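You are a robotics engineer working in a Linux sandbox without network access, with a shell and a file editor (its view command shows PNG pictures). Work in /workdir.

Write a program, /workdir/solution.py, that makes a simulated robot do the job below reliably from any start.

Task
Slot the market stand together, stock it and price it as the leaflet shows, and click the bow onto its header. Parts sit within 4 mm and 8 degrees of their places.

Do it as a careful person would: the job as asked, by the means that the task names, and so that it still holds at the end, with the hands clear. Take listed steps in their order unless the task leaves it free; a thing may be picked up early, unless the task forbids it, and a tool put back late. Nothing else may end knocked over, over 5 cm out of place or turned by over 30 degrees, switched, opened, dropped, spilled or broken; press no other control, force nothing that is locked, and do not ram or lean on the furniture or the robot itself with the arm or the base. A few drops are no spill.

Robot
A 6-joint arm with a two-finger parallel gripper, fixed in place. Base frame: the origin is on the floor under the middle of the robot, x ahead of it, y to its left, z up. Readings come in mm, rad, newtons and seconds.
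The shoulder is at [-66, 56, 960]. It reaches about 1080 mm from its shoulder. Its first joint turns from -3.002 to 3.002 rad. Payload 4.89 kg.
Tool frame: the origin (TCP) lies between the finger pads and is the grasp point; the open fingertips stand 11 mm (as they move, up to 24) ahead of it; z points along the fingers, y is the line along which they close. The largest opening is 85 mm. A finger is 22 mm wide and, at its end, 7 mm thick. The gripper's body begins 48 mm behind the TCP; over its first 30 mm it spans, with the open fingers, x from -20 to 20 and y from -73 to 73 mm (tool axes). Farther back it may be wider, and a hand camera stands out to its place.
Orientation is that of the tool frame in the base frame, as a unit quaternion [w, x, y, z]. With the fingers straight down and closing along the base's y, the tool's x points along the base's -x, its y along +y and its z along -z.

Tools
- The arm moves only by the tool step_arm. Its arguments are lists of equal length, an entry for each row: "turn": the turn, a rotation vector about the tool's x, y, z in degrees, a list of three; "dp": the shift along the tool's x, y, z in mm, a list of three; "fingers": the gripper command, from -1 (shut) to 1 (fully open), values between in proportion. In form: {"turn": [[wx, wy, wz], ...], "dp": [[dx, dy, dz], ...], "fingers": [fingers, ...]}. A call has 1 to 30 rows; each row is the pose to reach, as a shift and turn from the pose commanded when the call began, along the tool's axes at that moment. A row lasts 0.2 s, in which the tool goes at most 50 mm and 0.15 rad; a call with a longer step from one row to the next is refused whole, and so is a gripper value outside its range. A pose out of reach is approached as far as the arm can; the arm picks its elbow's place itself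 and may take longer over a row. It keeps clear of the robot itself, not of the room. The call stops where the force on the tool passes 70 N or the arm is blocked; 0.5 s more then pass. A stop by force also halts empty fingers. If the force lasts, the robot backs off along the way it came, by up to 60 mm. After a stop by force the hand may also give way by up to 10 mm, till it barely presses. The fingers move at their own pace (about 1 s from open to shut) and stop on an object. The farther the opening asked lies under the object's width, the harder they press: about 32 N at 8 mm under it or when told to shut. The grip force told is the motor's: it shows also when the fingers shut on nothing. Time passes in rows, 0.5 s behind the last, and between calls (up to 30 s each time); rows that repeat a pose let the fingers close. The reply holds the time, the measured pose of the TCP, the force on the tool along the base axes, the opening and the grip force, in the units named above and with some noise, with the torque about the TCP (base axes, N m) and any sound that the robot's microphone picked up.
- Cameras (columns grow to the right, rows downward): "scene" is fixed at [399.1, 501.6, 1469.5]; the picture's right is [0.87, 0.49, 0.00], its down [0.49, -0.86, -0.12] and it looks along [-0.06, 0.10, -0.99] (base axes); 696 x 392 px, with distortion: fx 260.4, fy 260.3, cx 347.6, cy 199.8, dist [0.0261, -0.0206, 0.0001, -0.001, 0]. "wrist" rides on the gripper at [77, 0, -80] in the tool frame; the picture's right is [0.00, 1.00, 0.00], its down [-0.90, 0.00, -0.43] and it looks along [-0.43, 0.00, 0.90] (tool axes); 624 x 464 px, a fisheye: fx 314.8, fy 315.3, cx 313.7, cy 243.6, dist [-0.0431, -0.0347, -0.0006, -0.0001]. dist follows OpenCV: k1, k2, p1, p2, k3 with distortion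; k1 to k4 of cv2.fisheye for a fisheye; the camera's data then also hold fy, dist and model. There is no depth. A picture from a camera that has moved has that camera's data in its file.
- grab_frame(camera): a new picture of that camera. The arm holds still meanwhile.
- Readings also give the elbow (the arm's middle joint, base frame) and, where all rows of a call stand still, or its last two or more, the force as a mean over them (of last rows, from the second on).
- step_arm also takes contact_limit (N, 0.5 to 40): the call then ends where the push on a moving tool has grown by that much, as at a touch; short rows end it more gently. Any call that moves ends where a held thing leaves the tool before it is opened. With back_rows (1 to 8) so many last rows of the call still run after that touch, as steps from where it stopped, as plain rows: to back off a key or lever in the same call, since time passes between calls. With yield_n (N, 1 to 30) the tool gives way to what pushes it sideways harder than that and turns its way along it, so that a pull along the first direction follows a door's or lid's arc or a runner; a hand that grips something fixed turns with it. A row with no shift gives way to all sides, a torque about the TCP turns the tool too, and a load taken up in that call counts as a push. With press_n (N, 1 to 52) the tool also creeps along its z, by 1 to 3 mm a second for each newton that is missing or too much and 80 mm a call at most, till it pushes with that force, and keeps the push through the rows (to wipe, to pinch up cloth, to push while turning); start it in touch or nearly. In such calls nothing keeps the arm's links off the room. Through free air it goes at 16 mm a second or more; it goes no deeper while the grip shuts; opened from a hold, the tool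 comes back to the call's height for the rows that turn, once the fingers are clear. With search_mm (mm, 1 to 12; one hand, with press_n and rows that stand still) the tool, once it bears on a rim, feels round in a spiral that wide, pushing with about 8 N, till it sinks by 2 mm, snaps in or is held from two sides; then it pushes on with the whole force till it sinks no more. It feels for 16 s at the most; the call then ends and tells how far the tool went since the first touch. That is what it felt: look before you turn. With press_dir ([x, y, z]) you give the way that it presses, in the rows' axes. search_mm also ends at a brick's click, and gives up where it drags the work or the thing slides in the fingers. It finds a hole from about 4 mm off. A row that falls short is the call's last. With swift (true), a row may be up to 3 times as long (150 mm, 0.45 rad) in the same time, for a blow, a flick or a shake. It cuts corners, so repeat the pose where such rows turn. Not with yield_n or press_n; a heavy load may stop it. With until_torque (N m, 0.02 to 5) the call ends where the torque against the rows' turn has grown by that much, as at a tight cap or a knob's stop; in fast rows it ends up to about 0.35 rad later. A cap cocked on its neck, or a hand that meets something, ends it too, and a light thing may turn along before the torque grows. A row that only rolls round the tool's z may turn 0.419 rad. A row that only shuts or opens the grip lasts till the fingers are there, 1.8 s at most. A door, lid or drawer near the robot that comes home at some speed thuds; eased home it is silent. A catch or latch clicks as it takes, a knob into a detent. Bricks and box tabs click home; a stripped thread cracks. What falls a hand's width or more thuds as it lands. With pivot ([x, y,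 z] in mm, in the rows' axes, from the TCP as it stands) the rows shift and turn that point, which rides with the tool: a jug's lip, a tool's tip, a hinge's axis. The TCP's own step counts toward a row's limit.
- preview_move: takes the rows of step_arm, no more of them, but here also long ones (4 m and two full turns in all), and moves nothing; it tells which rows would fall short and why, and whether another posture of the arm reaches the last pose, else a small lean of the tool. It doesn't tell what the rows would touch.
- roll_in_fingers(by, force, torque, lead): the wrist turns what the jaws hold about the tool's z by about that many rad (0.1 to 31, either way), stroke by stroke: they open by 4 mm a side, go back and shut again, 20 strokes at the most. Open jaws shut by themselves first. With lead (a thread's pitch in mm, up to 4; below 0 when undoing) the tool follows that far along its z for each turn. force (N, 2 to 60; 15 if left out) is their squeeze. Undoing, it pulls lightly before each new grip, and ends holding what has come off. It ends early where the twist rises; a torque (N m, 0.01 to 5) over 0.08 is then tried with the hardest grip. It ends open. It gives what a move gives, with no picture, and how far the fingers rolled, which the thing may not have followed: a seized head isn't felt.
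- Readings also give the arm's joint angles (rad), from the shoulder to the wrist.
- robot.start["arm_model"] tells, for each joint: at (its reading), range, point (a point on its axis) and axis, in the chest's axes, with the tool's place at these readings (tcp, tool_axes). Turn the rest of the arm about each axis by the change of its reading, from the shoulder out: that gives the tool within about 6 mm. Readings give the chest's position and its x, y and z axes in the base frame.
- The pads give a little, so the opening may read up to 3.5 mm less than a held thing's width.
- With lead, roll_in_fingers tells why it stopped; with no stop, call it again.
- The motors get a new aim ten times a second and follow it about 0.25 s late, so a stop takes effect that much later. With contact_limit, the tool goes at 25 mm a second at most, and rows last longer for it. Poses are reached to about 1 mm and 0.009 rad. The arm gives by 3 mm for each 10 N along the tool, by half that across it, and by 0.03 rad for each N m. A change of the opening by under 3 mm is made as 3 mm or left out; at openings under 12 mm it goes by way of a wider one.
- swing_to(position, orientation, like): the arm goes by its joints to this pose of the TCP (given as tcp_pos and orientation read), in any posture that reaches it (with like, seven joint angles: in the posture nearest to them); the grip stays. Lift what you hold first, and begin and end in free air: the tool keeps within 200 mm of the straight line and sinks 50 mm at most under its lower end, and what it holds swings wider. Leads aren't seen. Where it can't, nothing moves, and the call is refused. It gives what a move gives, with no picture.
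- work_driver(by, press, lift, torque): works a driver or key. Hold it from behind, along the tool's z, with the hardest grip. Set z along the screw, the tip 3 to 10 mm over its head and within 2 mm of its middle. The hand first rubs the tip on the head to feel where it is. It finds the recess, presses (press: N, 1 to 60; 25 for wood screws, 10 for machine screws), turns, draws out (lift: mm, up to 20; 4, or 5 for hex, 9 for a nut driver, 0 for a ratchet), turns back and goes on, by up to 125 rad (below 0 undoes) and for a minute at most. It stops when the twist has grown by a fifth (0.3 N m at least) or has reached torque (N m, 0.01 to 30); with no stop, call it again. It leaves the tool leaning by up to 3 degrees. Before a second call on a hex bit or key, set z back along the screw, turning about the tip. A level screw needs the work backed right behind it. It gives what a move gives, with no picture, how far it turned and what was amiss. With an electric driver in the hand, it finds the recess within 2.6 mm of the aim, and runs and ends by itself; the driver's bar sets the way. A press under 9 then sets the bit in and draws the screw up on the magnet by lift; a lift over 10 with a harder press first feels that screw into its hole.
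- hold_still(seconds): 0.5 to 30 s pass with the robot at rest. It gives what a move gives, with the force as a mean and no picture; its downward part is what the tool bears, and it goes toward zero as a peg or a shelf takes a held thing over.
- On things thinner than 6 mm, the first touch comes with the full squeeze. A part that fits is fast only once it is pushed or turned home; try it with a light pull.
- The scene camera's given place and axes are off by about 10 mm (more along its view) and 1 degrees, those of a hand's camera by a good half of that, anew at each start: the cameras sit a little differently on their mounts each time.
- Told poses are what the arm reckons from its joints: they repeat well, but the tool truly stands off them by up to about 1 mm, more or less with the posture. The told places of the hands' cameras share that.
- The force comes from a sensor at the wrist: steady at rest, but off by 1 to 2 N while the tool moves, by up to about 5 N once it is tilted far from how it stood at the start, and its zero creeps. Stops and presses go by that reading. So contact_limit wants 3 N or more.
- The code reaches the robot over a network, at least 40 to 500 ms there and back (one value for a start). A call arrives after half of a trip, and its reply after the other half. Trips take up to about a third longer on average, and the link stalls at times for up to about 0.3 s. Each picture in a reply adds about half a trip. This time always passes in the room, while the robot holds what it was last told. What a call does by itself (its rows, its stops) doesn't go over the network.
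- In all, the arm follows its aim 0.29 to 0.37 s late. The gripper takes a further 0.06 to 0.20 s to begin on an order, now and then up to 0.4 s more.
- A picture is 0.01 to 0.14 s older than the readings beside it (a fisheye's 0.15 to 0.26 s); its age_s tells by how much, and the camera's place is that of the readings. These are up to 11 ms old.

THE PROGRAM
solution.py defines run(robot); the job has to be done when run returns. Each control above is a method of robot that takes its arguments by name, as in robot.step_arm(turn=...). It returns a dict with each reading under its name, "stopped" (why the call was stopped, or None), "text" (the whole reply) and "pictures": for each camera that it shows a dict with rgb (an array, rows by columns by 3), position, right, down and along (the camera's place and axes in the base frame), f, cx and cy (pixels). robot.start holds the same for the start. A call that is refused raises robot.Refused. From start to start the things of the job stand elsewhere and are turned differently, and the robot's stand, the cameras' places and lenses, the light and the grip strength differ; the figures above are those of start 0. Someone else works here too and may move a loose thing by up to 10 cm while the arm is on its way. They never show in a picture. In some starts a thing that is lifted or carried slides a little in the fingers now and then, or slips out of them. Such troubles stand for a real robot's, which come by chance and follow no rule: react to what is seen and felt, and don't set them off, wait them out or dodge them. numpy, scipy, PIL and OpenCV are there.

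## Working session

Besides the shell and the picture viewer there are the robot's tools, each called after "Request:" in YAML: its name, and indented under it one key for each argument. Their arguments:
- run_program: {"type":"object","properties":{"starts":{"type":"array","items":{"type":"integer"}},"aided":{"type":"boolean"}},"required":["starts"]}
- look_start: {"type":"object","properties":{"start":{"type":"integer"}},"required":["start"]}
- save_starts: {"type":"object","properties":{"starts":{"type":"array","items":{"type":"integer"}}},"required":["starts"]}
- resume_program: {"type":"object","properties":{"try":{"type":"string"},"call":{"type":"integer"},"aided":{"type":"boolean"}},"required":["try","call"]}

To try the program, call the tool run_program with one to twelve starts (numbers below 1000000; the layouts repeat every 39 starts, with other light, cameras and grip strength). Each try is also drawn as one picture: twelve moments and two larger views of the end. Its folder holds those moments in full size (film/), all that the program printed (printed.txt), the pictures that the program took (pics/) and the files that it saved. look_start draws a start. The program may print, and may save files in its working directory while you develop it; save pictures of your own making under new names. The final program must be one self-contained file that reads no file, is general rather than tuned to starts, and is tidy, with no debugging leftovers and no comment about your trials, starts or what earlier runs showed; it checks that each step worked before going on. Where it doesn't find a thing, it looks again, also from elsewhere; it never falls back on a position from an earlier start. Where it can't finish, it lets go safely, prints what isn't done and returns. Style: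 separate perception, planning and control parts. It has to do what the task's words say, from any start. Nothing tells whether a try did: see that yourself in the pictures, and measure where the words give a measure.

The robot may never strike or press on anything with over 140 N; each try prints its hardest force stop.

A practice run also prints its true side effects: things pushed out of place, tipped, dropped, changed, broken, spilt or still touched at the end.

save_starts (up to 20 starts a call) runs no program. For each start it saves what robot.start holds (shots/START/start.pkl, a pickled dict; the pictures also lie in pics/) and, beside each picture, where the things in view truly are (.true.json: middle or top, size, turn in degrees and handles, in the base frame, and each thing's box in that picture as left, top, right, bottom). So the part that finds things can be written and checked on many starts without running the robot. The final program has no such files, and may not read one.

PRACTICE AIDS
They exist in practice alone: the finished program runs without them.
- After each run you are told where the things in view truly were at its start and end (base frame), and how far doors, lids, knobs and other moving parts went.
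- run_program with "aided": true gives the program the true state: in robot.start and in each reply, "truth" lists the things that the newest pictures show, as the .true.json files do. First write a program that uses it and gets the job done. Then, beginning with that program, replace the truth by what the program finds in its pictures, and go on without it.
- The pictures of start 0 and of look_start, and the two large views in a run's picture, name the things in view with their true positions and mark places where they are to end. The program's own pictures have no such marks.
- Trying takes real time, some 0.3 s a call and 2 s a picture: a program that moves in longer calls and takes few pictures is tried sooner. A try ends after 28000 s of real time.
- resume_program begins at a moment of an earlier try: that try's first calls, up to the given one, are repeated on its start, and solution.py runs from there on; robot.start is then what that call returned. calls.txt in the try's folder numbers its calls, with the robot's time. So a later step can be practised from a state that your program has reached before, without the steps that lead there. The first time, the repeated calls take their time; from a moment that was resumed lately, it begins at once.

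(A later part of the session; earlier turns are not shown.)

```bash
cd /workdir; sed -n 1,350p src/p3.py
```

```text
# ======================================================================================
# Perception
# ======================================================================================


COLOURS = {"yellow": (0.42, 1.3, 0.17, 0.7), "orange": (0.66, 1.5, -0.17, 0.13),    # ranges of warmth and tint
           "pink": (0.1, 1.0, -1.1, -0.16), "purple": (-0.5, 0.22, -0.8, -0.22),
           "blue": (-1.1, -0.14, -0.18, 0.09), "green": (-0.2, 0.44, 0.18, 0.9), "teal": (-0.7, 0.02, 0.1, 0.4)}


def likeness(rgb, colour):
    """How well white-balanced pixels match a colour, from 0 to 1.

    Shade and light bounced off the wood change a pixel's warmth but hardly its green or magenta tint.
    Where the red is near its limit, a pixel is warmer than it reads.
    """
    level = np.abs(rgb).mean(-1)
    warmth = np.maximum(rgb @ (0.883, -0.035, -0.848) / (level + 25), (rgb[..., 0] - 165) / 250)
    tint = rgb @ (-0.469, 1.0, -0.531) / (level + 6)
    cold, warm, magenta, green = COLOURS[colour]
    inside = np.minimum(np.minimum(warmth - cold, warm - warmth), np.minimum(tint - magenta, green - tint))
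    return np.clip(inside / 0.12 + 0.5, 0, 1)


class Thing:
    """Something with a shape, and where it was last seen (None if nowhere); it is astray once it has left there."""

    def __init__(self, name, shape, colour=None, pose=None):
        self.name, self.shape, self.colour, self.pose, self.astray = name, shape, colour, pose, False

    @property
    def middle(self):
        return apply(self.pose, self.shape.middle)

    @property
    def play(self):
        return np.array(PLAY[self.shape] if lean_of(self.pose) < 4 else LYING_PLAY, float)

    @property
    def pivot(self):
        """An upright frame at the thing's middle."""
        return shift(self.middle) @ turn(Z, yaw_of(self.pose))


def tip_depth(opening):
    """How far the fingertips stand ahead of the TCP."""
    return math.sqrt(57.1 ** 2 - (opening / 2 - 5.2) ** 2) - 32.7


def finger_boxes(opening):
    """The two fingers in the tool frame: pad, rib, and the chains of boxes that stand for their links."""
    tip, half = tip_depth(opening), opening / 2
    one = [box(-11, 11, half, half + 7.5, tip - 38, tip), box(-7, 7, half, half + 14, tip - 40, tip - 6)]
    for wide, start, end in ((19.5, (half + 7.5, tip - 44.5), (12.7, -77)),
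                             (14, (half + 7.5, tip - 44.5), (half + 25.5, tip - 51)),
                             (14, (half + 25.5, tip - 51), (56 + 0.25 * min(half, 28), -64 - 0.55 * half))):
        one += [box(-wide, wide, y - 6.5, y + 6.5, z - 6.5, z + 8.5)
                for y, z in np.linspace(start, end, 2 + int(math.dist(start, end) / 10))]
    return np.array([[b[0], min(side * b[1], side * b[4]), b[2], b[3], max(side * b[1], side * b[4]), b[5], 0]
                     for b in one for side in (1, -1)])


class Camera:
    """What has been learnt about the wrist camera: its mounting error and its colour cast."""

    def __init__(self):
        self.mount, self.white = np.eye(4), np.ones(3, np.float32)


class Picture:
    def __init__(self, data, camera, hand, opening):
        self.camera, self.hand = camera, hand
        self.fingers = np.vstack([finger_boxes(opening), box(-20, 20, -40, 40, -90, -48)]) + box(-2, 2, -2, 2, -2, 2)
        u, _, v = np.linalg.svd(np.column_stack([data["right"], data["down"], data["along"]]))
        self.told = pose_of(u @ v, data["position"])
        self.focal, self.centre = np.array([data["f"], data["fy"]]), np.array([data["cx"], data["cy"]])
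        self.lens = np.r_[data["dist"][3::-1], 1]
        self.image = cv2.GaussianBlur(data["rgb"].astype(np.float32), (0, 0), 0.6)

    @property
    def pose(self):
        return self.told @ self.camera.mount

    def pixels(self, local):
        """Where points given in the camera's frame show in the picture."""
        out = np.maximum(np.hypot(local[..., 0], local[..., 1]), 1e-9)
        off_axis = np.minimum(np.arctan2(out, local[..., 2]), 1.3)
        scale = off_axis * np.polyval(self.lens, off_axis ** 2) / out
        return local[..., :2] * scale[..., None] * self.focal + self.centre

    def project(self, points):
        return self.pixels(apply(inv(self.pose), points))

    def rays(self, pixels):
        flat = (np.asarray(pixels, float) - self.centre) / self.focal
        off_axis = bent = np.linalg.norm(flat, axis=-1, keepdims=True)
        for _ in range(12):
            off_axis = np.minimum(bent / np.polyval(self.lens, off_axis ** 2), 1.3)
        return np.concatenate([unit(flat) * np.sin(off_axis), np.cos(off_axis)], -1) @ self.pose[:3, :3].T

    def framed(self, pixels):
        return (((pixels > 4) & (pixels < np.array(self.image.shape[1::-1]) - 5)).all(-1)
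                & (np.linalg.norm(pixels - self.centre, axis=-1) < 0.93 * self.focal[0]))

    def colours(self, pixels):
        pixels = np.asarray(pixels, np.float32)
        return cv2.remap(self.image, pixels[..., 0], pixels[..., 1], cv2.INTER_CUBIC, borderMode=cv2.BORDER_REPLICATE)

    def shows(self, points, things):
        """Which points are in the picture and hidden by neither the hand nor one of the things."""
        seen, eye = self.framed(self.project(points)), self.pose[:3, 3]
        screens = [(t.pose, t.shape.solids) for t in things if t.pose is not None]
        for pose, solids in screens + [(self.hand, self.fingers)]:
            into = inv(pose)
            seen[seen] = ~blocked(apply(into, eye), apply(into, points[seen]), solids)
        return seen


class Edges:
    """The colour edges that a picture has near a thing's outline, and how they tie to its pose."""

    PEAKS = 4

    def __init__(self, picture, thing, things, reach, pivot):
        to_camera = inv(picture.pose) @ thing.pose
        samples = thing.shape.outline(inv(to_camera)[:3, 3])
        samples = samples[picture.shows(apply(thing.pose, samples[:, :3]), things)]
        local = apply(to_camera, samples[:, :3])
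        pixels = picture.pixels(local)
        slope = np.stack([(picture.pixels(local + 0.01 * axis) - pixels) / 0.01 for axis in (X, Y, Z)], -1)
        tangent = np.einsum("nij,nj->ni", slope, samples[:, 3:6] @ to_camera[:3, :3].T)
        tangent = unit(tangent)
        normal = tangent[:, ::-1] * (1, -1)
        by_camera = np.einsum("ni,nij->nj", normal, slope)
        to_pivot = inv(pivot) @ picture.pose
        by_pivot = by_camera @ to_pivot[:3, :3].T
        self.by_pose = np.hstack([by_pivot, np.radians(np.cross(apply(to_pivot, local), by_pivot))])
        self.by_mount = -np.hstack([by_camera, np.radians(np.cross(local, by_camera))])
        self.samples, self.pixels, self.normal = samples, pixels, normal
        self.offsets = self.weights = np.zeros((len(samples), self.PEAKS))
        if len(samples):
            darker = np.sign((by_camera @ to_camera[:3, :3] * samples[:, 6:]).sum(1))
            self.measure(picture, pixels, tangent, normal, darker, thing, reach)

    def measure(self, picture, pixels, tangent, normal, darker, thing, reach):
        steps = np.arange(-2 * int(reach) - 6, 2 * int(reach) + 7) / 2
        scan = pixels[:, None] + steps[:, None] * normal[:, None]
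        profile = sum(picture.colours(scan + side * tangent[:, None]) for side in (-1, 0, 1)) / 3
        light = (np.abs(profile) / 255) ** 2.2
        strength = np.linalg.norm(light[:, 2:] - light[:, :-2], axis=2)
        before, at, after = strength[:, 1:-3], strength[:, 2:-2], strength[:, 3:-1]
        change = (profile[:, 4:-2] - profile[:, 2:-4]) / (profile[:, 3:-3].mean(2, keepdims=True) + 30)
        contrast = (change ** 2).sum(2)
        weight = contrast / (contrast + 0.045 ** 2) * (at > before) * (at >= after)
        weight *= change.sum(2) * darker[:, None] <= 0
        if thing.colour:
            own = likeness(profile / picture.camera.white, thing.colour)
            own[self.samples[:, 2] > thing.shape.cap + 1] = 1
            weight *= 0.3 + 0.7 * np.maximum(own[:, :-6], own[:, 6:])
        place = steps[3:-3] + 0.25 * (after - before) / np.maximum(2 * at - before - after, 1e-9)
        best = np.argsort(-weight / (1 + (steps[3:-3] / reach) ** 2), 1)[:, :self.PEAKS]
        self.offsets = np.clip(np.take_along_axis(place, best, 1), -2 * reach, 2 * reach)
        self.weights = np.take_along_axis(weight, best, 1)


def agree(slopes, offsets, weights, pull, guesses, widths):
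    """Robust least squares from several guesses at once: the best step and each sample's support.

    The unknowns are scaled so that their prior has unit spread; pull is where that prior lies.
    """
    steps, slopes = np.asarray(guesses, np.float32), slopes.astype(np.float32)
    offsets, weights = offsets.astype(np.float32), weights.astype(np.float32)
    squares = (slopes[:, :, None] * slopes[:, None]).reshape(len(slopes), -1)
    size = slopes.shape[1]
    for width in widths:
        misses = offsets - (steps @ slopes.T)[..., None]
        support = weights * np.exp(-0.5 * (misses / width) ** 2)
        pick = support.argmax(2)[..., None]
        miss, support = (np.take_along_axis(a, pick, 2)[..., 0] for a in (misses, support))
        score = support.sum(1) - 0.5 * ((steps - pull) ** 2).sum(1)
        trust = support / max(width, 0.9) ** 2
        stiffness = (trust @ squares).reshape(-1, size, size) + np.eye(size)
        force = (trust * miss) @ slopes + pull - steps
        steps = steps + np.linalg.solve(stiffness, force[..., None])[..., 0].astype(np.float32)
    return steps[score.argmax()].astype(float), support[score.argmax()]


def fit(group, pictures, things, spread, pivot=None):
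    """Moves a rigid group of things onto the edges in the pictures; returns the share of its outline found.

    spread holds the expected error of the pose: three shifts and three turns about the pivot.
    The edges of one picture err together, so they count as only a few samples against that.
    """
    pivot = group[0].pivot if pivot is None else pivot
    spread, pull, support = np.array(spread, float), np.zeros(6), np.zeros(1)
    random, shape = np.random.default_rng(0), group[0].shape
    nearest = min(np.linalg.norm(group[0].middle - picture.pose[:3, 3]) for picture in pictures)
    stray = max(spread[:3].max(), math.radians(spread[3:].max()) * (shape.high - shape.middle).max())
    reach = np.clip(2.5 * stray * pictures[0].focal[0] / nearest, 4, 24)
    for count, scale, far, worth, widths in ((60, 1.2, reach, 50, (3, 2, 1.5, 1, 1)),
                                             (20, 0.6, reach, 40, (2, 1.5, 1, 1)), (0, 0, 3, 12, (1, 0.7, 0.7, 0.7))):
        edges = [Edges(picture, thing, things, far, pivot) for picture in pictures for thing in group]
        slopes, offsets, weights = (np.vstack([getattr(e, key) for e in edges])
                                    for key in ("by_pose", "offsets", "weights"))
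        if len(slopes) < 12:
            return 0.0
        guesses = np.vstack([np.zeros(6), scale * random.standard_normal((count, 6)) * (spread > 0)])
        share = min(1, worth * len(pictures) / len(slopes))
        step, support = agree(slopes * spread, offsets, share * weights, pull, guesses, widths)
        for thing in group:
            thing.pose = pivot @ twist(step * spread) @ inv(pivot) @ thing.pose
        pivot, pull = pivot @ twist(step * spread), pull - step
    return float(support.mean() / share)


def calibrate(camera, pictures, marks, things):
    """Finds the camera's mounting error together with the poses of flat things seen in all pictures."""
    spread = np.r_[[6, 6, 9, 0.7, 0.7, 0.7], np.tile([4, 4, 0, 0, 0, 1], len(marks))]
    random = np.random.default_rng(0)
    for count, reach, widths in ((60, 20, (8, 5, 4, 3, 2, 1.5)), (20, 10, (4, 3, 2, 1.5)), (0, 4, (1.5, 1, 0.7)),
                                 (0, 3, (0.7, 0.7, 0.7))):
        slopes, offsets, weights = [], [], []
        for picture, (k, mark) in itertools.product(pictures, enumerate(marks, 1)):
            edges = Edges(picture, mark, things, reach, mark.pose)
            rows = np.zeros((len(edges.offsets), len(spread)))
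            rows[:, :6], rows[:, 6 * k:6 * k + 6] = edges.by_mount, edges.by_pose
            slopes.append(rows * spread)
            offsets.append(edges.offsets)
            weights.append(edges.weights)
        guesses = np.vstack([0 * spread, reach / 20 * random.standard_normal((count, len(spread)))])
        step, support = agree(np.vstack(slopes), np.vstack(offsets), np.vstack(weights), 0, guesses, widths)
        step = (step * spread).reshape(-1, 6)
        camera.mount = camera.mount @ twist(step[0])
        for mark, own in zip(marks, step[1:]):
            mark.pose = mark.pose @ twist(own)
    return float(support.mean())


def balance_white(camera, pictures, shelves, things):
    """Takes the camera's colour cast from the white shelves, where they are not overexposed."""
    spots = np.vstack([apply(shelf.pose, [(x, y, 14.5) for x in (-101, -52, 0, 52, 101) for y in (-21, 21)])
                       for shelf in shelves])
    seen = np.vstack([picture.colours(picture.project(spots)[None])[0][picture.shows(spots, things)]
                      for picture in pictures])
    white = np.median(seen[seen.max(1) <= max(235, np.percentile(seen.max(1), 10))], 0)
    camera.white = white / white.mean()


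def plane_grid(frame, cells, cell):
    """The points of a square grid in the frame's level plane."""
    ticks = (np.arange(cells) - cells // 2) * cell
    return apply(frame, np.stack(np.meshgrid(ticks, ticks, [0]), -1)[:, :, 0])


def in_view(picture, grid, things):
    coarse = grid[2::4, 2::4]
    seen = picture.shows(coarse.reshape(-1, 3), things).reshape(coarse.shape[:2])
    return cv2.resize(cv2.erode(seen.astype(np.float32), np.ones((2, 2))), grid.shape[1::-1])


def edge_field(image):
    """Each pixel's edge as a complex number: its strength, up to 1, and twice the direction across it."""
    image = np.log(image.clip(0) + 20)
    doubled = ((np.gradient(image, axis=1) + 1j * np.gradient(image, axis=0)) ** 2).sum(2)
    return doubled / (np.abs(doubled) + 0.01)


def find_outline(shape, pictures, frame, yaws, count, things=()):
    """The best places, apart from each other, for a flat shape whose top lies in the frame's plane."""
    cells, cell = 512, 3.0
    grid, field, views = plane_grid(frame, cells, cell), 0, 0.5
    for picture in pictures:
        seen = in_view(picture, grid, things)
        field, views = field + seen * edge_field(picture.colours(picture.project(grid))), views + seen
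    spectrum = np.fft.fft2(ndimage.gaussian_filter(field / views, 0.8))
    top = np.median(shape.edges[:, 2])
    edges = shape.edges[(np.abs(shape.edges[:, 5]) < 0.1) & (np.abs(shape.edges[:, 2] - top) < 7)]
    scores = []
    for yaw in yaws:
        spots, tangents = apply(turn(Z, yaw), edges[:, :3]), apply(turn(Z, yaw), edges[:, 3:6])
        template = np.zeros((cells, cells), complex)
        np.add.at(template, tuple(np.round(spots[:, 1::-1] / cell).astype(int).T), -(tangents @ (1, 1j, 0)) ** 2)
        scores.append(np.fft.ifft2(spectrum * np.fft.fft2(template).conj()).real.astype(np.float32) / len(edges))
    scores, turns, found = np.max(scores, 0), np.argmax(scores, 0), []
    for _ in range(count):
        best = np.unravel_index(scores.argmax(), scores.shape)
        pose = pose_of(frame[:3, :3], grid[best] - top * Z) @ turn(Z, yaws[turns[best]])
        found.append((scores[best], pose))
        scores[(np.abs(apply(inv(pose), grid)[..., :2]) < 0.85 * (shape.high - shape.low)[:2]).all(2)] = -1
    return found


def coverage(thing, pictures, things):
    """How much of the thing, where it should show, has its colour; None if it shows too little."""
    spots, others = apply(thing.pose, thing.shape.spots[thing.shape.coloured]), [t for t in things if t is not thing]
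    seen = np.concatenate([likeness(picture.colours(picture.project(spots)[None])[0] / picture.camera.white,
                                    thing.colour)[picture.shows(spots, others)] for picture in pictures])
    return float(seen.mean()) if len(seen) > len(spots) / 3 else None


def price_upright(pose, pictures):
    """Turns a lying card in its plane till its price, which is printed above its middle, is the right way up."""
    spots = np.array([(x, 0, z) for x in range(-16, 17, 2) for z in range(4, 45, 2)])
    poses = [pose @ shift(CARD.middle) @ turn(Y, spin) @ shift(-CARD.middle) for spin in range(0, 360, 90)]
    return max(poses, key=lambda trial: sum(picture.colours(picture.project(apply(trial, spots))[None])[0].mean(1)
                                            @ np.sign(CARD.middle[2] - spots[:, 2]) for picture in pictures))


def silhouette(picture, pose, hulls):
    cover = np.zeros(picture.image.shape[:2], np.uint8)
    for hull in hulls:
        cv2.fillConvexPoly(cover, cv2.convexHull(picture.project(apply(pose, hull)).round().astype(np.int32)), 1)
    return cover > 0


def evidence(picture, colour, things):
    """A map of where the picture speaks for (above zero) or against a thing of this colour."""
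    votes = likeness(picture.image / picture.camera.white, colour) - 0.3
    screens = [(t.pose, t.shape.hulls, t.colour == colour or t.shape is LEAFLET) for t in things
               if t.pose is not None and t.shape not in (BASE, TRAY)]
    for pose, hulls, alike in screens + [(picture.hand, [surface_points(b, 20) for b in picture.fingers], False)]:
        cover = silhouette(picture, pose, hulls)
        votes[cover] = -0.1 if alike else votes[cover].clip(0)
    votes[~picture.framed(np.indices(votes.shape[::-1]).T)] = 0
    return cv2.GaussianBlur(votes.astype(np.float32), (0, 0), 1)


def rests(shape, step=12):
    """The ways in which a shape may stand or lie on a level surface, with its middle over the origin."""
    tips = (0,) if shape is SHELF else (0, 90) if shape.walls else (-90, 90)
    poses = [turn(Z, yaw) @ turn(Y if shape is SIDE else X, tip) @ shift(-shape.middle)
             for tip in tips for yaw in range(0, 1 if shape.walls and not tip else 360, step)]
    return np.array([shift(0, 0, -apply(pose, shape.skin)[:, 2].min()) @ pose for pose in poses])


def lookup(pictures, maps, points):
    """The sum of what the pictures' maps hold at these points."""
    pixels = [picture.project(points).round().astype(int) for picture in pictures]
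    return sum(image[at[..., 1].clip(0, len(image) - 1), at[..., 0].clip(0, len(image.T) - 1)]
               for image, at in zip(maps, pixels))


def distinct(shape, poses, scores, count, gap):
    """The best poses that differ from each other."""
    scores, chosen = scores.copy(), []
    for _ in range(count):
        chosen.append(poses[scores.argmax()])
        scores[np.abs(apply_all(poses - chosen[-1], shape.spots[:8])).max((1, 2)) < gap] = -np.inf
    return np.array(chosen)
```

```bash
cd /workdir; sed -n 351,700p src/p3.py
```

```text
def jolts(shape, spreads):
    """Motions in a shape's frame about its middle, each axis moving its ends by so much."""
    half = shape.high - shape.middle
    scale = np.r_[1, 1, 1, np.degrees(1 / np.hypot(np.roll(half, 1), np.roll(half, 2)))]
    return shift(shape.middle) @ twist(spreads * scale) @ shift(-shape.middle)


def climb(shape, poses, score, spreads):
    """Improves each of the poses by random steps of these spreads."""
    random = np.random.default_rng(0)
    for spread in spreads:
        trials = poses[:, None] @ jolts(shape, np.vstack([np.zeros(6), spread * random.standard_normal((11, 6))]))
        poses = trials[np.arange(len(poses)), score(trials).argmax(1)]
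    return poses


def colour_guesses(shape, pictures, maps, ground):
    """The level poses, apart from each other, in which the shape lies best within the evidence for it."""
    lift = (shape.high - shape.low).min() / 2
    ground = ground[np.argsort(-lookup(pictures, maps, ground[:, None] + np.outer((0.5, 1, 1.5), lift * Z)).sum(1))[:400]]
    poses = np.array([shift(spot) for spot in ground]) @ rests(shape)[:, None]
    scores = [lookup(pictures, maps, apply_all(some, shape.spots[:40])) @ np.where(shape.coloured[:40], 1, -1)
              for some in poses]
    return distinct(shape, np.vstack(poses), np.concatenate(scores), 10 if shape is BOW else 5, 22)


def landings(shape, last, terrain, count=4000):
    """Poses in which a shape that fell from a pose might come to rest on the terrain."""
    random = np.random.default_rng(0)
    attitudes = np.array([shift(-shape.middle), *rests(shape, 360)])
    poses = (shift(apply(last, shape.middle)) @ turn(Z, yaw_of(last))
             @ twist(random.standard_normal((count, 6)) * (45, 35, 0, 0, 0, 18)) @ random.choice(attitudes, count))

    def resting(trials):
        return raised(trials, terrain.lift(trials, shape.spots, 0))

    return resting(climb(shape, poses, lambda trials: -resting(trials)[..., 2, :] @ np.r_[shape.middle, 1],
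                         np.outer((25, 15, 10, 6), (0, 0, 0, 1, 1, 1))))


def edge_guesses(shape, pictures, maps, poses):
    """Climbs from many rough poses to the few in which the shape lies best on edges and within its colour."""
    samples = shape.edges[::1 + len(shape.edges) // 90]

    def votes(trials):
        total = lookup(pictures, maps, apply_all(trials, shape.spots[:30])).mean(-1) / 3 if maps else 0
        for picture, field in zip(pictures, fields):
            points = apply_all(trials, samples[:, :3])
            along = unit(picture.project(apply_all(trials, samples[:, :3] + samples[:, 3:6])) - picture.project(points))
            total -= ((along @ (1, -1j)) ** 2 * lookup([picture], [field], points)).real.mean(-1)
        return total

    for blur, count, gap, spreads in ((3, 250, 8, (8, 6, 5, 4, 3)), (1.5, 80, 6, (4, 3, 3, 2, 2, 1.5, 1.5, 1))):
        fields = [ndimage.gaussian_filter(edge_field(picture.image), blur) for picture in pictures]
        poses = climb(shape, distinct(shape, poses, votes(poses), count, gap), votes, spreads)
    return distinct(shape, poses, votes(poses), 10, 8)


class Hunt:
    """Tries poses for a thing and keeps the one that explains the pictures best, with the share of its outline found."""

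    def __init__(self, thing, pictures, things):
        self.thing, self.pictures, self.things = thing, pictures, things
        self.others = [other for other in things if other is not thing]
        self.maps = [evidence(picture, thing.colour, self.others) for picture in pictures if thing.colour]
        self.merit, self.support, self.pose = 0, 0.0, thing.pose

    def attempt(self, poses, spread=None, favour=1.0):
        thing = self.thing
        for thing.pose in poses:
            support = fit([thing], self.pictures, self.things, thing.play if spread is None else spread)
            if self.maps:
                explained = sum(image[silhouette(picture, thing.pose, thing.shape.hulls)].sum()
                                for picture, image in zip(self.pictures, self.maps))
            else:
                spots = apply(thing.pose, thing.shape.spots)
                explained = max(picture.shows(spots, self.others).mean() for picture in self.pictures) > 0.6
            merit = favour * support * max(explained, 0) ** 0.7
            if merit > self.merit:
                self.merit, self.support, self.pose = merit, support, thing.pose
        thing.pose = self.pose

    def hop(self):
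        """Tries all sorts of slants near the best pose so far."""
        random, shape = np.random.default_rng(0), self.thing.shape
        for tip in (12, 9, 6, 4):
            steps = jolts(shape, random.standard_normal((10, 6)) * (3, 3, 3, tip, tip, tip))
            flips = np.array([turn(Z, 180 * (shape is BOW and k % 2)) for k in range(10)])
            self.attempt(self.pose @ flips @ steps, FALLEN_PLAY)


class Scene:
    """What is known of the things on the table."""

    def __init__(self):
        self.camera = Camera()
        self.base, self.tray, self.leaflet = Thing("base", BASE), Thing("tray", TRAY), Thing("leaflet", LEAFLET)
        self.places = leaflet_places(self.base)
        self.parts = [Thing(place.name, place.shape, place.colour) for place in self.places]
        self.things = [self.base, self.tray, self.leaflet] + self.parts

    @property
    def stand(self):
        return [self.base] + [place.part for place in self.places if place.part]

    def loose(self, *shapes):
        """The parts that are not yet in the stand, of these shapes and in their order."""
        return [part for shape in shapes for part in self.parts if part.shape is shape and part not in self.stand]

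    def racks(self, shape):
        """The tray's places for this shape that no other part takes up."""
        poses = [self.tray.pose @ rack for rack in RACKS.get(shape, ())]
        return [pose for pose in poses
                if all(part.pose is None or distance(part.pose, pose) > 12 for part in self.parts)]

    def sockets(self, shape):
        """The free places in the stand that a shape fits into."""
        return [place.pose for place in self.places
                if (place.shape is shape or place.shape.walls and shape.walls) and place.part is None
                and all(support.part for support in place.supports)]

    def find_base_and_tray(self, pictures, frame):
        """Sets both, with what the tray's racks may hold and a leaflet close behind; returns whether they show."""
        yaws = range(-45, 46, 2)
        [(score, base)] = find_outline(BASE, pictures, frame @ shift(0, 0, 18), yaws, 1)
        trays = [found for found in find_outline(TRAY, pictures, frame @ shift(0, 0, 16), yaws, 3)
                 if distance(found[1], base) > 250]
        note('base/tray', score, [t[0] for t in trays])  #DEV
        if score < 0.28 or not trays or trays[0][0] < 0.2:
            return False
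        self.base.pose, self.tray.pose = base, at_height(trays[0][1], TABLE)
        self.leaflet.pose = base @ shift(-215, 125, 0)
        for part in self.loose(SIDE, STRIP, HEADER):
            part.pose = None
            part.pose = self.racks(part.shape)[0]
        return True

    def find_leaflet(self, pictures):
        """Places the leaflet, which the arm must keep clear of; unless it shows, it is taken to be close."""
        trials = [(0.4, self.leaflet.pose)]
        for back, yaw in itertools.product((125, 150, 175), (0, -4, 4)):
            self.leaflet.pose = self.base.pose @ turn(Z, yaw) @ shift(-215, back, 0)
            trials.append((fit([self.leaflet], pictures, self.things, (12, 10, 0, 0, 0, 2)), self.leaflet.pose))
        support, self.leaflet.pose = max(trials, key=lambda trial: trial[0])
        note('leaflet', support, show(self.leaflet.pose, self.base.pose), self.camera.white)  #DEV

    def shelf_guesses(self, pictures):
        """Where the pictures suggest a level shelf, at the heights of the shelves' rails, the base and the table."""
        yaws = [yaw + flip for yaw in range(-44, 45, 2) for flip in (0, 180)]
        return [pose for height in (30, 14)
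                for _, pose in find_outline(SHELF, pictures, at_height(self.base.pose, TABLE + height), yaws, 5)]

    def find_shelves(self, pictures):
        """Looks for the shelves that have no pose yet."""
        lost = [part for part in self.loose(SHELF) if part.pose is None]
        for pose in self.shelf_guesses(pictures) if lost else ():
            if lost and all(t.pose is None or distance(t.pose, pose) > 40 for t in self.loose(SHELF)):
                lost[0].pose = pose
                if fit(lost[:1], pictures, self.things, (5, 5, 0, 0, 0, 2)) > 0.45:
                    lost.pop(0)
                else:
                    lost[0].pose = None

    def confirm(self, thing, pictures, scale=1.0):
        """Refines the pose of a thing at rest; if the pictures don't show it there, it is left as it was."""
        before = thing.pose
        support = fit([thing], pictures, self.things, scale * thing.play)
        colour = coverage(thing, pictures, self.things) if thing.colour else None
        note('  confirm', thing.name, '%.2f' % support, colour and round(colour, 2), show(thing.pose, before))  #DEV
        if support > 0.25 and (colour is None or colour > (0.18 if support > 0.45 else 0.3)):
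            return True
        thing.pose = before
        return False

    def find_in_racks(self, part, pictures):
        """Tries the free racks for a part, first those where most of its colour shows."""
        part.pose, trials = None, []
        for part.pose in self.racks(part.shape):
            trials.append((part.colour and coverage(part, pictures, self.things) or 0, part.pose))
        for _, part.pose in sorted(trials, key=lambda trial: -trial[0]):
            if self.confirm(part, pictures):
                return True
        part.pose = None
        return False

    def mistaken(self, hunt):
        """Whether what was found fits a missing good of the same colour better; if so, that is taken to be there."""
        part = hunt.thing
        for twin in self.loose(FIZZER, CANDLE, LOTION) if part.shape.walls else ():
            if twin is not part and twin.colour == part.colour and twin.pose is None:
                rival = Hunt(twin, hunt.pictures, hunt.others)
                rival.attempt([part.pose])
                note('  twin', part.name, '%.2f' % hunt.support, twin.name, '%.2f' % rival.support)  #DEV
                if rival.support > max(hunt.support, 0.4):
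                    return True
                twin.pose = None
        return False

    def search(self, part, pictures, terrain, centre, reach, last=None):
        """Looks for a part within reach of a centre, and at any slant if it fell from a pose; returns whether it shows."""
        shape, racked = part.shape, self.find_in_racks(part, pictures)
        if racked and last is None and shape is not BOW:
            return True
        hunt, guesses = Hunt(part, pictures, self.things), []
        hunt.attempt([part.pose] * racked + self.sockets(shape), favour=1.2)
        if hunt.maps and (shape is BOW or not racked):
            guesses = colour_guesses(shape, pictures, hunt.maps, terrain.ground(centre, reach))
            hunt.attempt([pose for pose in guesses if lean_of(pose) < 1], favour=1.2)
            hunt.attempt([pose for pose in guesses if lean_of(pose) > 1], FALLEN_PLAY)
        elif shape is SHELF:
            guesses = self.shelf_guesses(pictures)
        if last is not None:
            hunt.attempt([last], FALLEN_PLAY)
            if not shape.small:
                rough = np.array([last, *guesses, *landings(shape, last, terrain)])
                hunt.attempt(edge_guesses(shape, pictures, hunt.maps, rough), (4, 4, 4, 5, 3, 2))
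            elif 0 < hunt.support < 0.6:
                hunt.hop()
        if hunt.support and shape is CARD and lean_of(part.pose) > 45:
            part.pose = price_upright(part.pose, pictures)
            hunt.support = fit([part], pictures, self.things, part.play)
        if hunt.support and self.mistaken(hunt):
            return self.search(part, pictures, terrain, centre, reach, last)
        colour = hunt.support and part.colour and coverage(part, pictures, self.things) or 0
        note('  search', part.name, '%.2f %.2f' % (hunt.support, colour), hunt.support and show(part.pose, self.tray.pose))  #DEV
        if (hunt.support < 0.3 or colour < 0.35) if part.colour else hunt.support < 0.55:
            part.pose = None
        elif shape.walls and lean_of(part.pose) < 0.1:
            part.pose = pose_of(self.tray.pose[:3, :3], part.pose[:3, 3])
        elif shape in (STRIP, HEADER, CARD) and last is not None and part.pose[:3, 0] @ last[:3, 0] < 0:
            part.pose = part.pose @ turn(Z, 180)
        return part.pose is not None

    def fit_in_hand(self, part, picture, opening):
        """Measures how a part has slid and swung between the pads; returns the share of its outline found.

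        A pose far from the expected one has to fit clearly better to be believed, and boards don't slide upwards.
        """
        shape = clip_shape(17.6 * opening / 78) if part.shape is BOW else part.shape
        others, bite = [t for t in self.things if t is not part], picture.hand @ shift(0, 0, tip_depth(opening) - 9)
        swing, trials = 3 if part.shape.small else 0.7, []
        for slide, scale, doubt in ((0, 1, 0), (0, 3, 0.12), (8, 1.7, 0.18), (16, 1.7, 0.18)):
            if not slide or trials[0][0] < 0.42:
                seen = Thing(part.name, shape, part.colour, shift(-slide * Z) @ part.pose)
                spread = (1.5 * scale, 0.4, 2 * scale, 0.4, swing * scale, 0.4)
                support = fit([seen], [picture], others + [seen], spread, bite)
                risen = not shape.small and seen.middle[2] > part.middle[2] + 2.5
                trials.append((0 if risen else support, doubt, seen.pose))
        support, _, pose = max(trials, key=lambda trial: trial[0] - trial[1])
        note('  in hand %.2f' % support, show(inv(bite) @ pose @ inv(part.pose) @ bite), *['%.2f' % t[0] for t in trials])  #DEV
        part.pose = pose if support > 0.25 else part.pose
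        return support

    def audit(self, pictures, held=None):
        """Marks the goods whose colour is gone from where they stood; returns whether there are any."""
        for part in self.parts:
            if part.shape.walls and part.pose is not None and part is not held:
                colour = coverage(part, pictures, self.things)
                if colour is not None and colour < 0.2:
                    note('SET astray', part.name, colour)  #DEV
                    self.lose(part)
        return any(part.astray for part in self.parts)

    def lose(self, part):
        part.astray = True
        for place in self.places:
            place.part = None if place.part is part else place.part

    @property
    def tray_load(self):
        """The tray and the loose parts on it."""
        return [self.tray] + [part for part in self.loose(*PLAY) if part.pose is not None
                              and (np.abs(apply(inv(self.tray.pose), part.middle)[:2]) < TRAY.high[:2] + 5).all()]

    def before_tray(self, reach):
        """The loose parts on the table that the tray would sweep along if it were pulled so far."""
        swept = np.array(box(TRAY.low[0] - 5, TRAY.high[0] + 5, TRAY.low[1] - reach, TRAY.low[1], -5, 20))
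        return [part for part in self.loose(*PLAY) if part.pose is not None and part not in self.tray_load
                and inside(apply(inv(self.tray.pose) @ part.pose, part.shape.skin), swept[None]).any()]

    def follow(self, group, pictures, reach):
        """Follows the tray or the base, with what it holds, if it has clearly moved; returns whether it shows."""
        starts, trials = [thing.pose for thing in group], []

        def carry(pose):
            for thing, start in zip(group, starts):
                thing.pose = pose @ inv(starts[0]) @ start

        for x, y in ((0, 0), *itertools.product(range(-reach, reach + 1, 30), repeat=2)):
            if not trials or trials[0][0] < 0.42:
                carry(starts[0] @ shift(x, y, 0))
                spread = (12, 12, 0, 0, 0, 3) if trials else (2, 2, 0, 0, 0, 0.5)
                trials.append((fit(group[:1], pictures, self.things, spread) - 0.08 * bool(trials), group[0].pose))
        support, pose = max(trials, key=lambda trial: trial[0])
        note('  follow', group[0].name, '%.2f %.2f' % (trials[0][0], support), show(pose, starts[0]))  #DEV
        carry(pose if support > 0.35 and (distance(pose, starts[0]) > 4 or angle(pose, starts[0]) > 2) else starts[0])
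        return support > 0.35

    def track_stand(self, pictures, scale=1.0):
        """Refines the stand's pose; returns the share of its outline found."""
        return fit(self.stand, pictures, self.things, scale * np.array((1.5, 1.5, 0, 0, 0, 0.4)))

    def misfit(self, part, place, pictures):
        """How far a part is from its place, as a share of what can be put down to its play and to the measurement.

        None if the pictures don't show it near there.
        """
        small, hunt = part.shape.small, Hunt(part, pictures, self.things)
        if part.shape is CARD:
            hunt.attempt([place.pose @ turn(X, lean) for lean in (0, 8, -8)], (1.5, 0.6, 0.4, 5, 0.5, 2), favour=1.3)
            if hunt.support < 0.6:
                hunt.hop()
        else:
            hunt.attempt([part.pose], (2, 2, 2, 3, 3, 3) if small else (2, 2, 3, 2, 2, 1), favour=1.3)
        support = hunt.support
        colour = coverage(part, pictures, self.things) if part.colour else None
        note('  misfit', part.name, '%.2f' % support, colour and round(colour, 2), show(part.pose, place.pose))  #DEV
        if support < 0.25 or (colour is not None and colour < (0.18 if support > 0.45 else 0.3)):
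            return None
        off = inv(place.pose) @ part.pose
        turned = lean_of(off) if part.shape.walls else min(angle(off, turn(Z, yaw)) for yaw in (0, 180))
        shifted = np.linalg.norm(apply(off, part.shape.middle) - part.shape.middle)
        _, swayed, risen = np.abs(apply(off, part.shape.skin) - part.shape.skin).max(0)
        if small:
            return max(shifted / 5, turned / 10, swayed / 4.6 * (part.shape is CARD))
        return max(shifted / 3.4, turned / 7, risen / 4)
```

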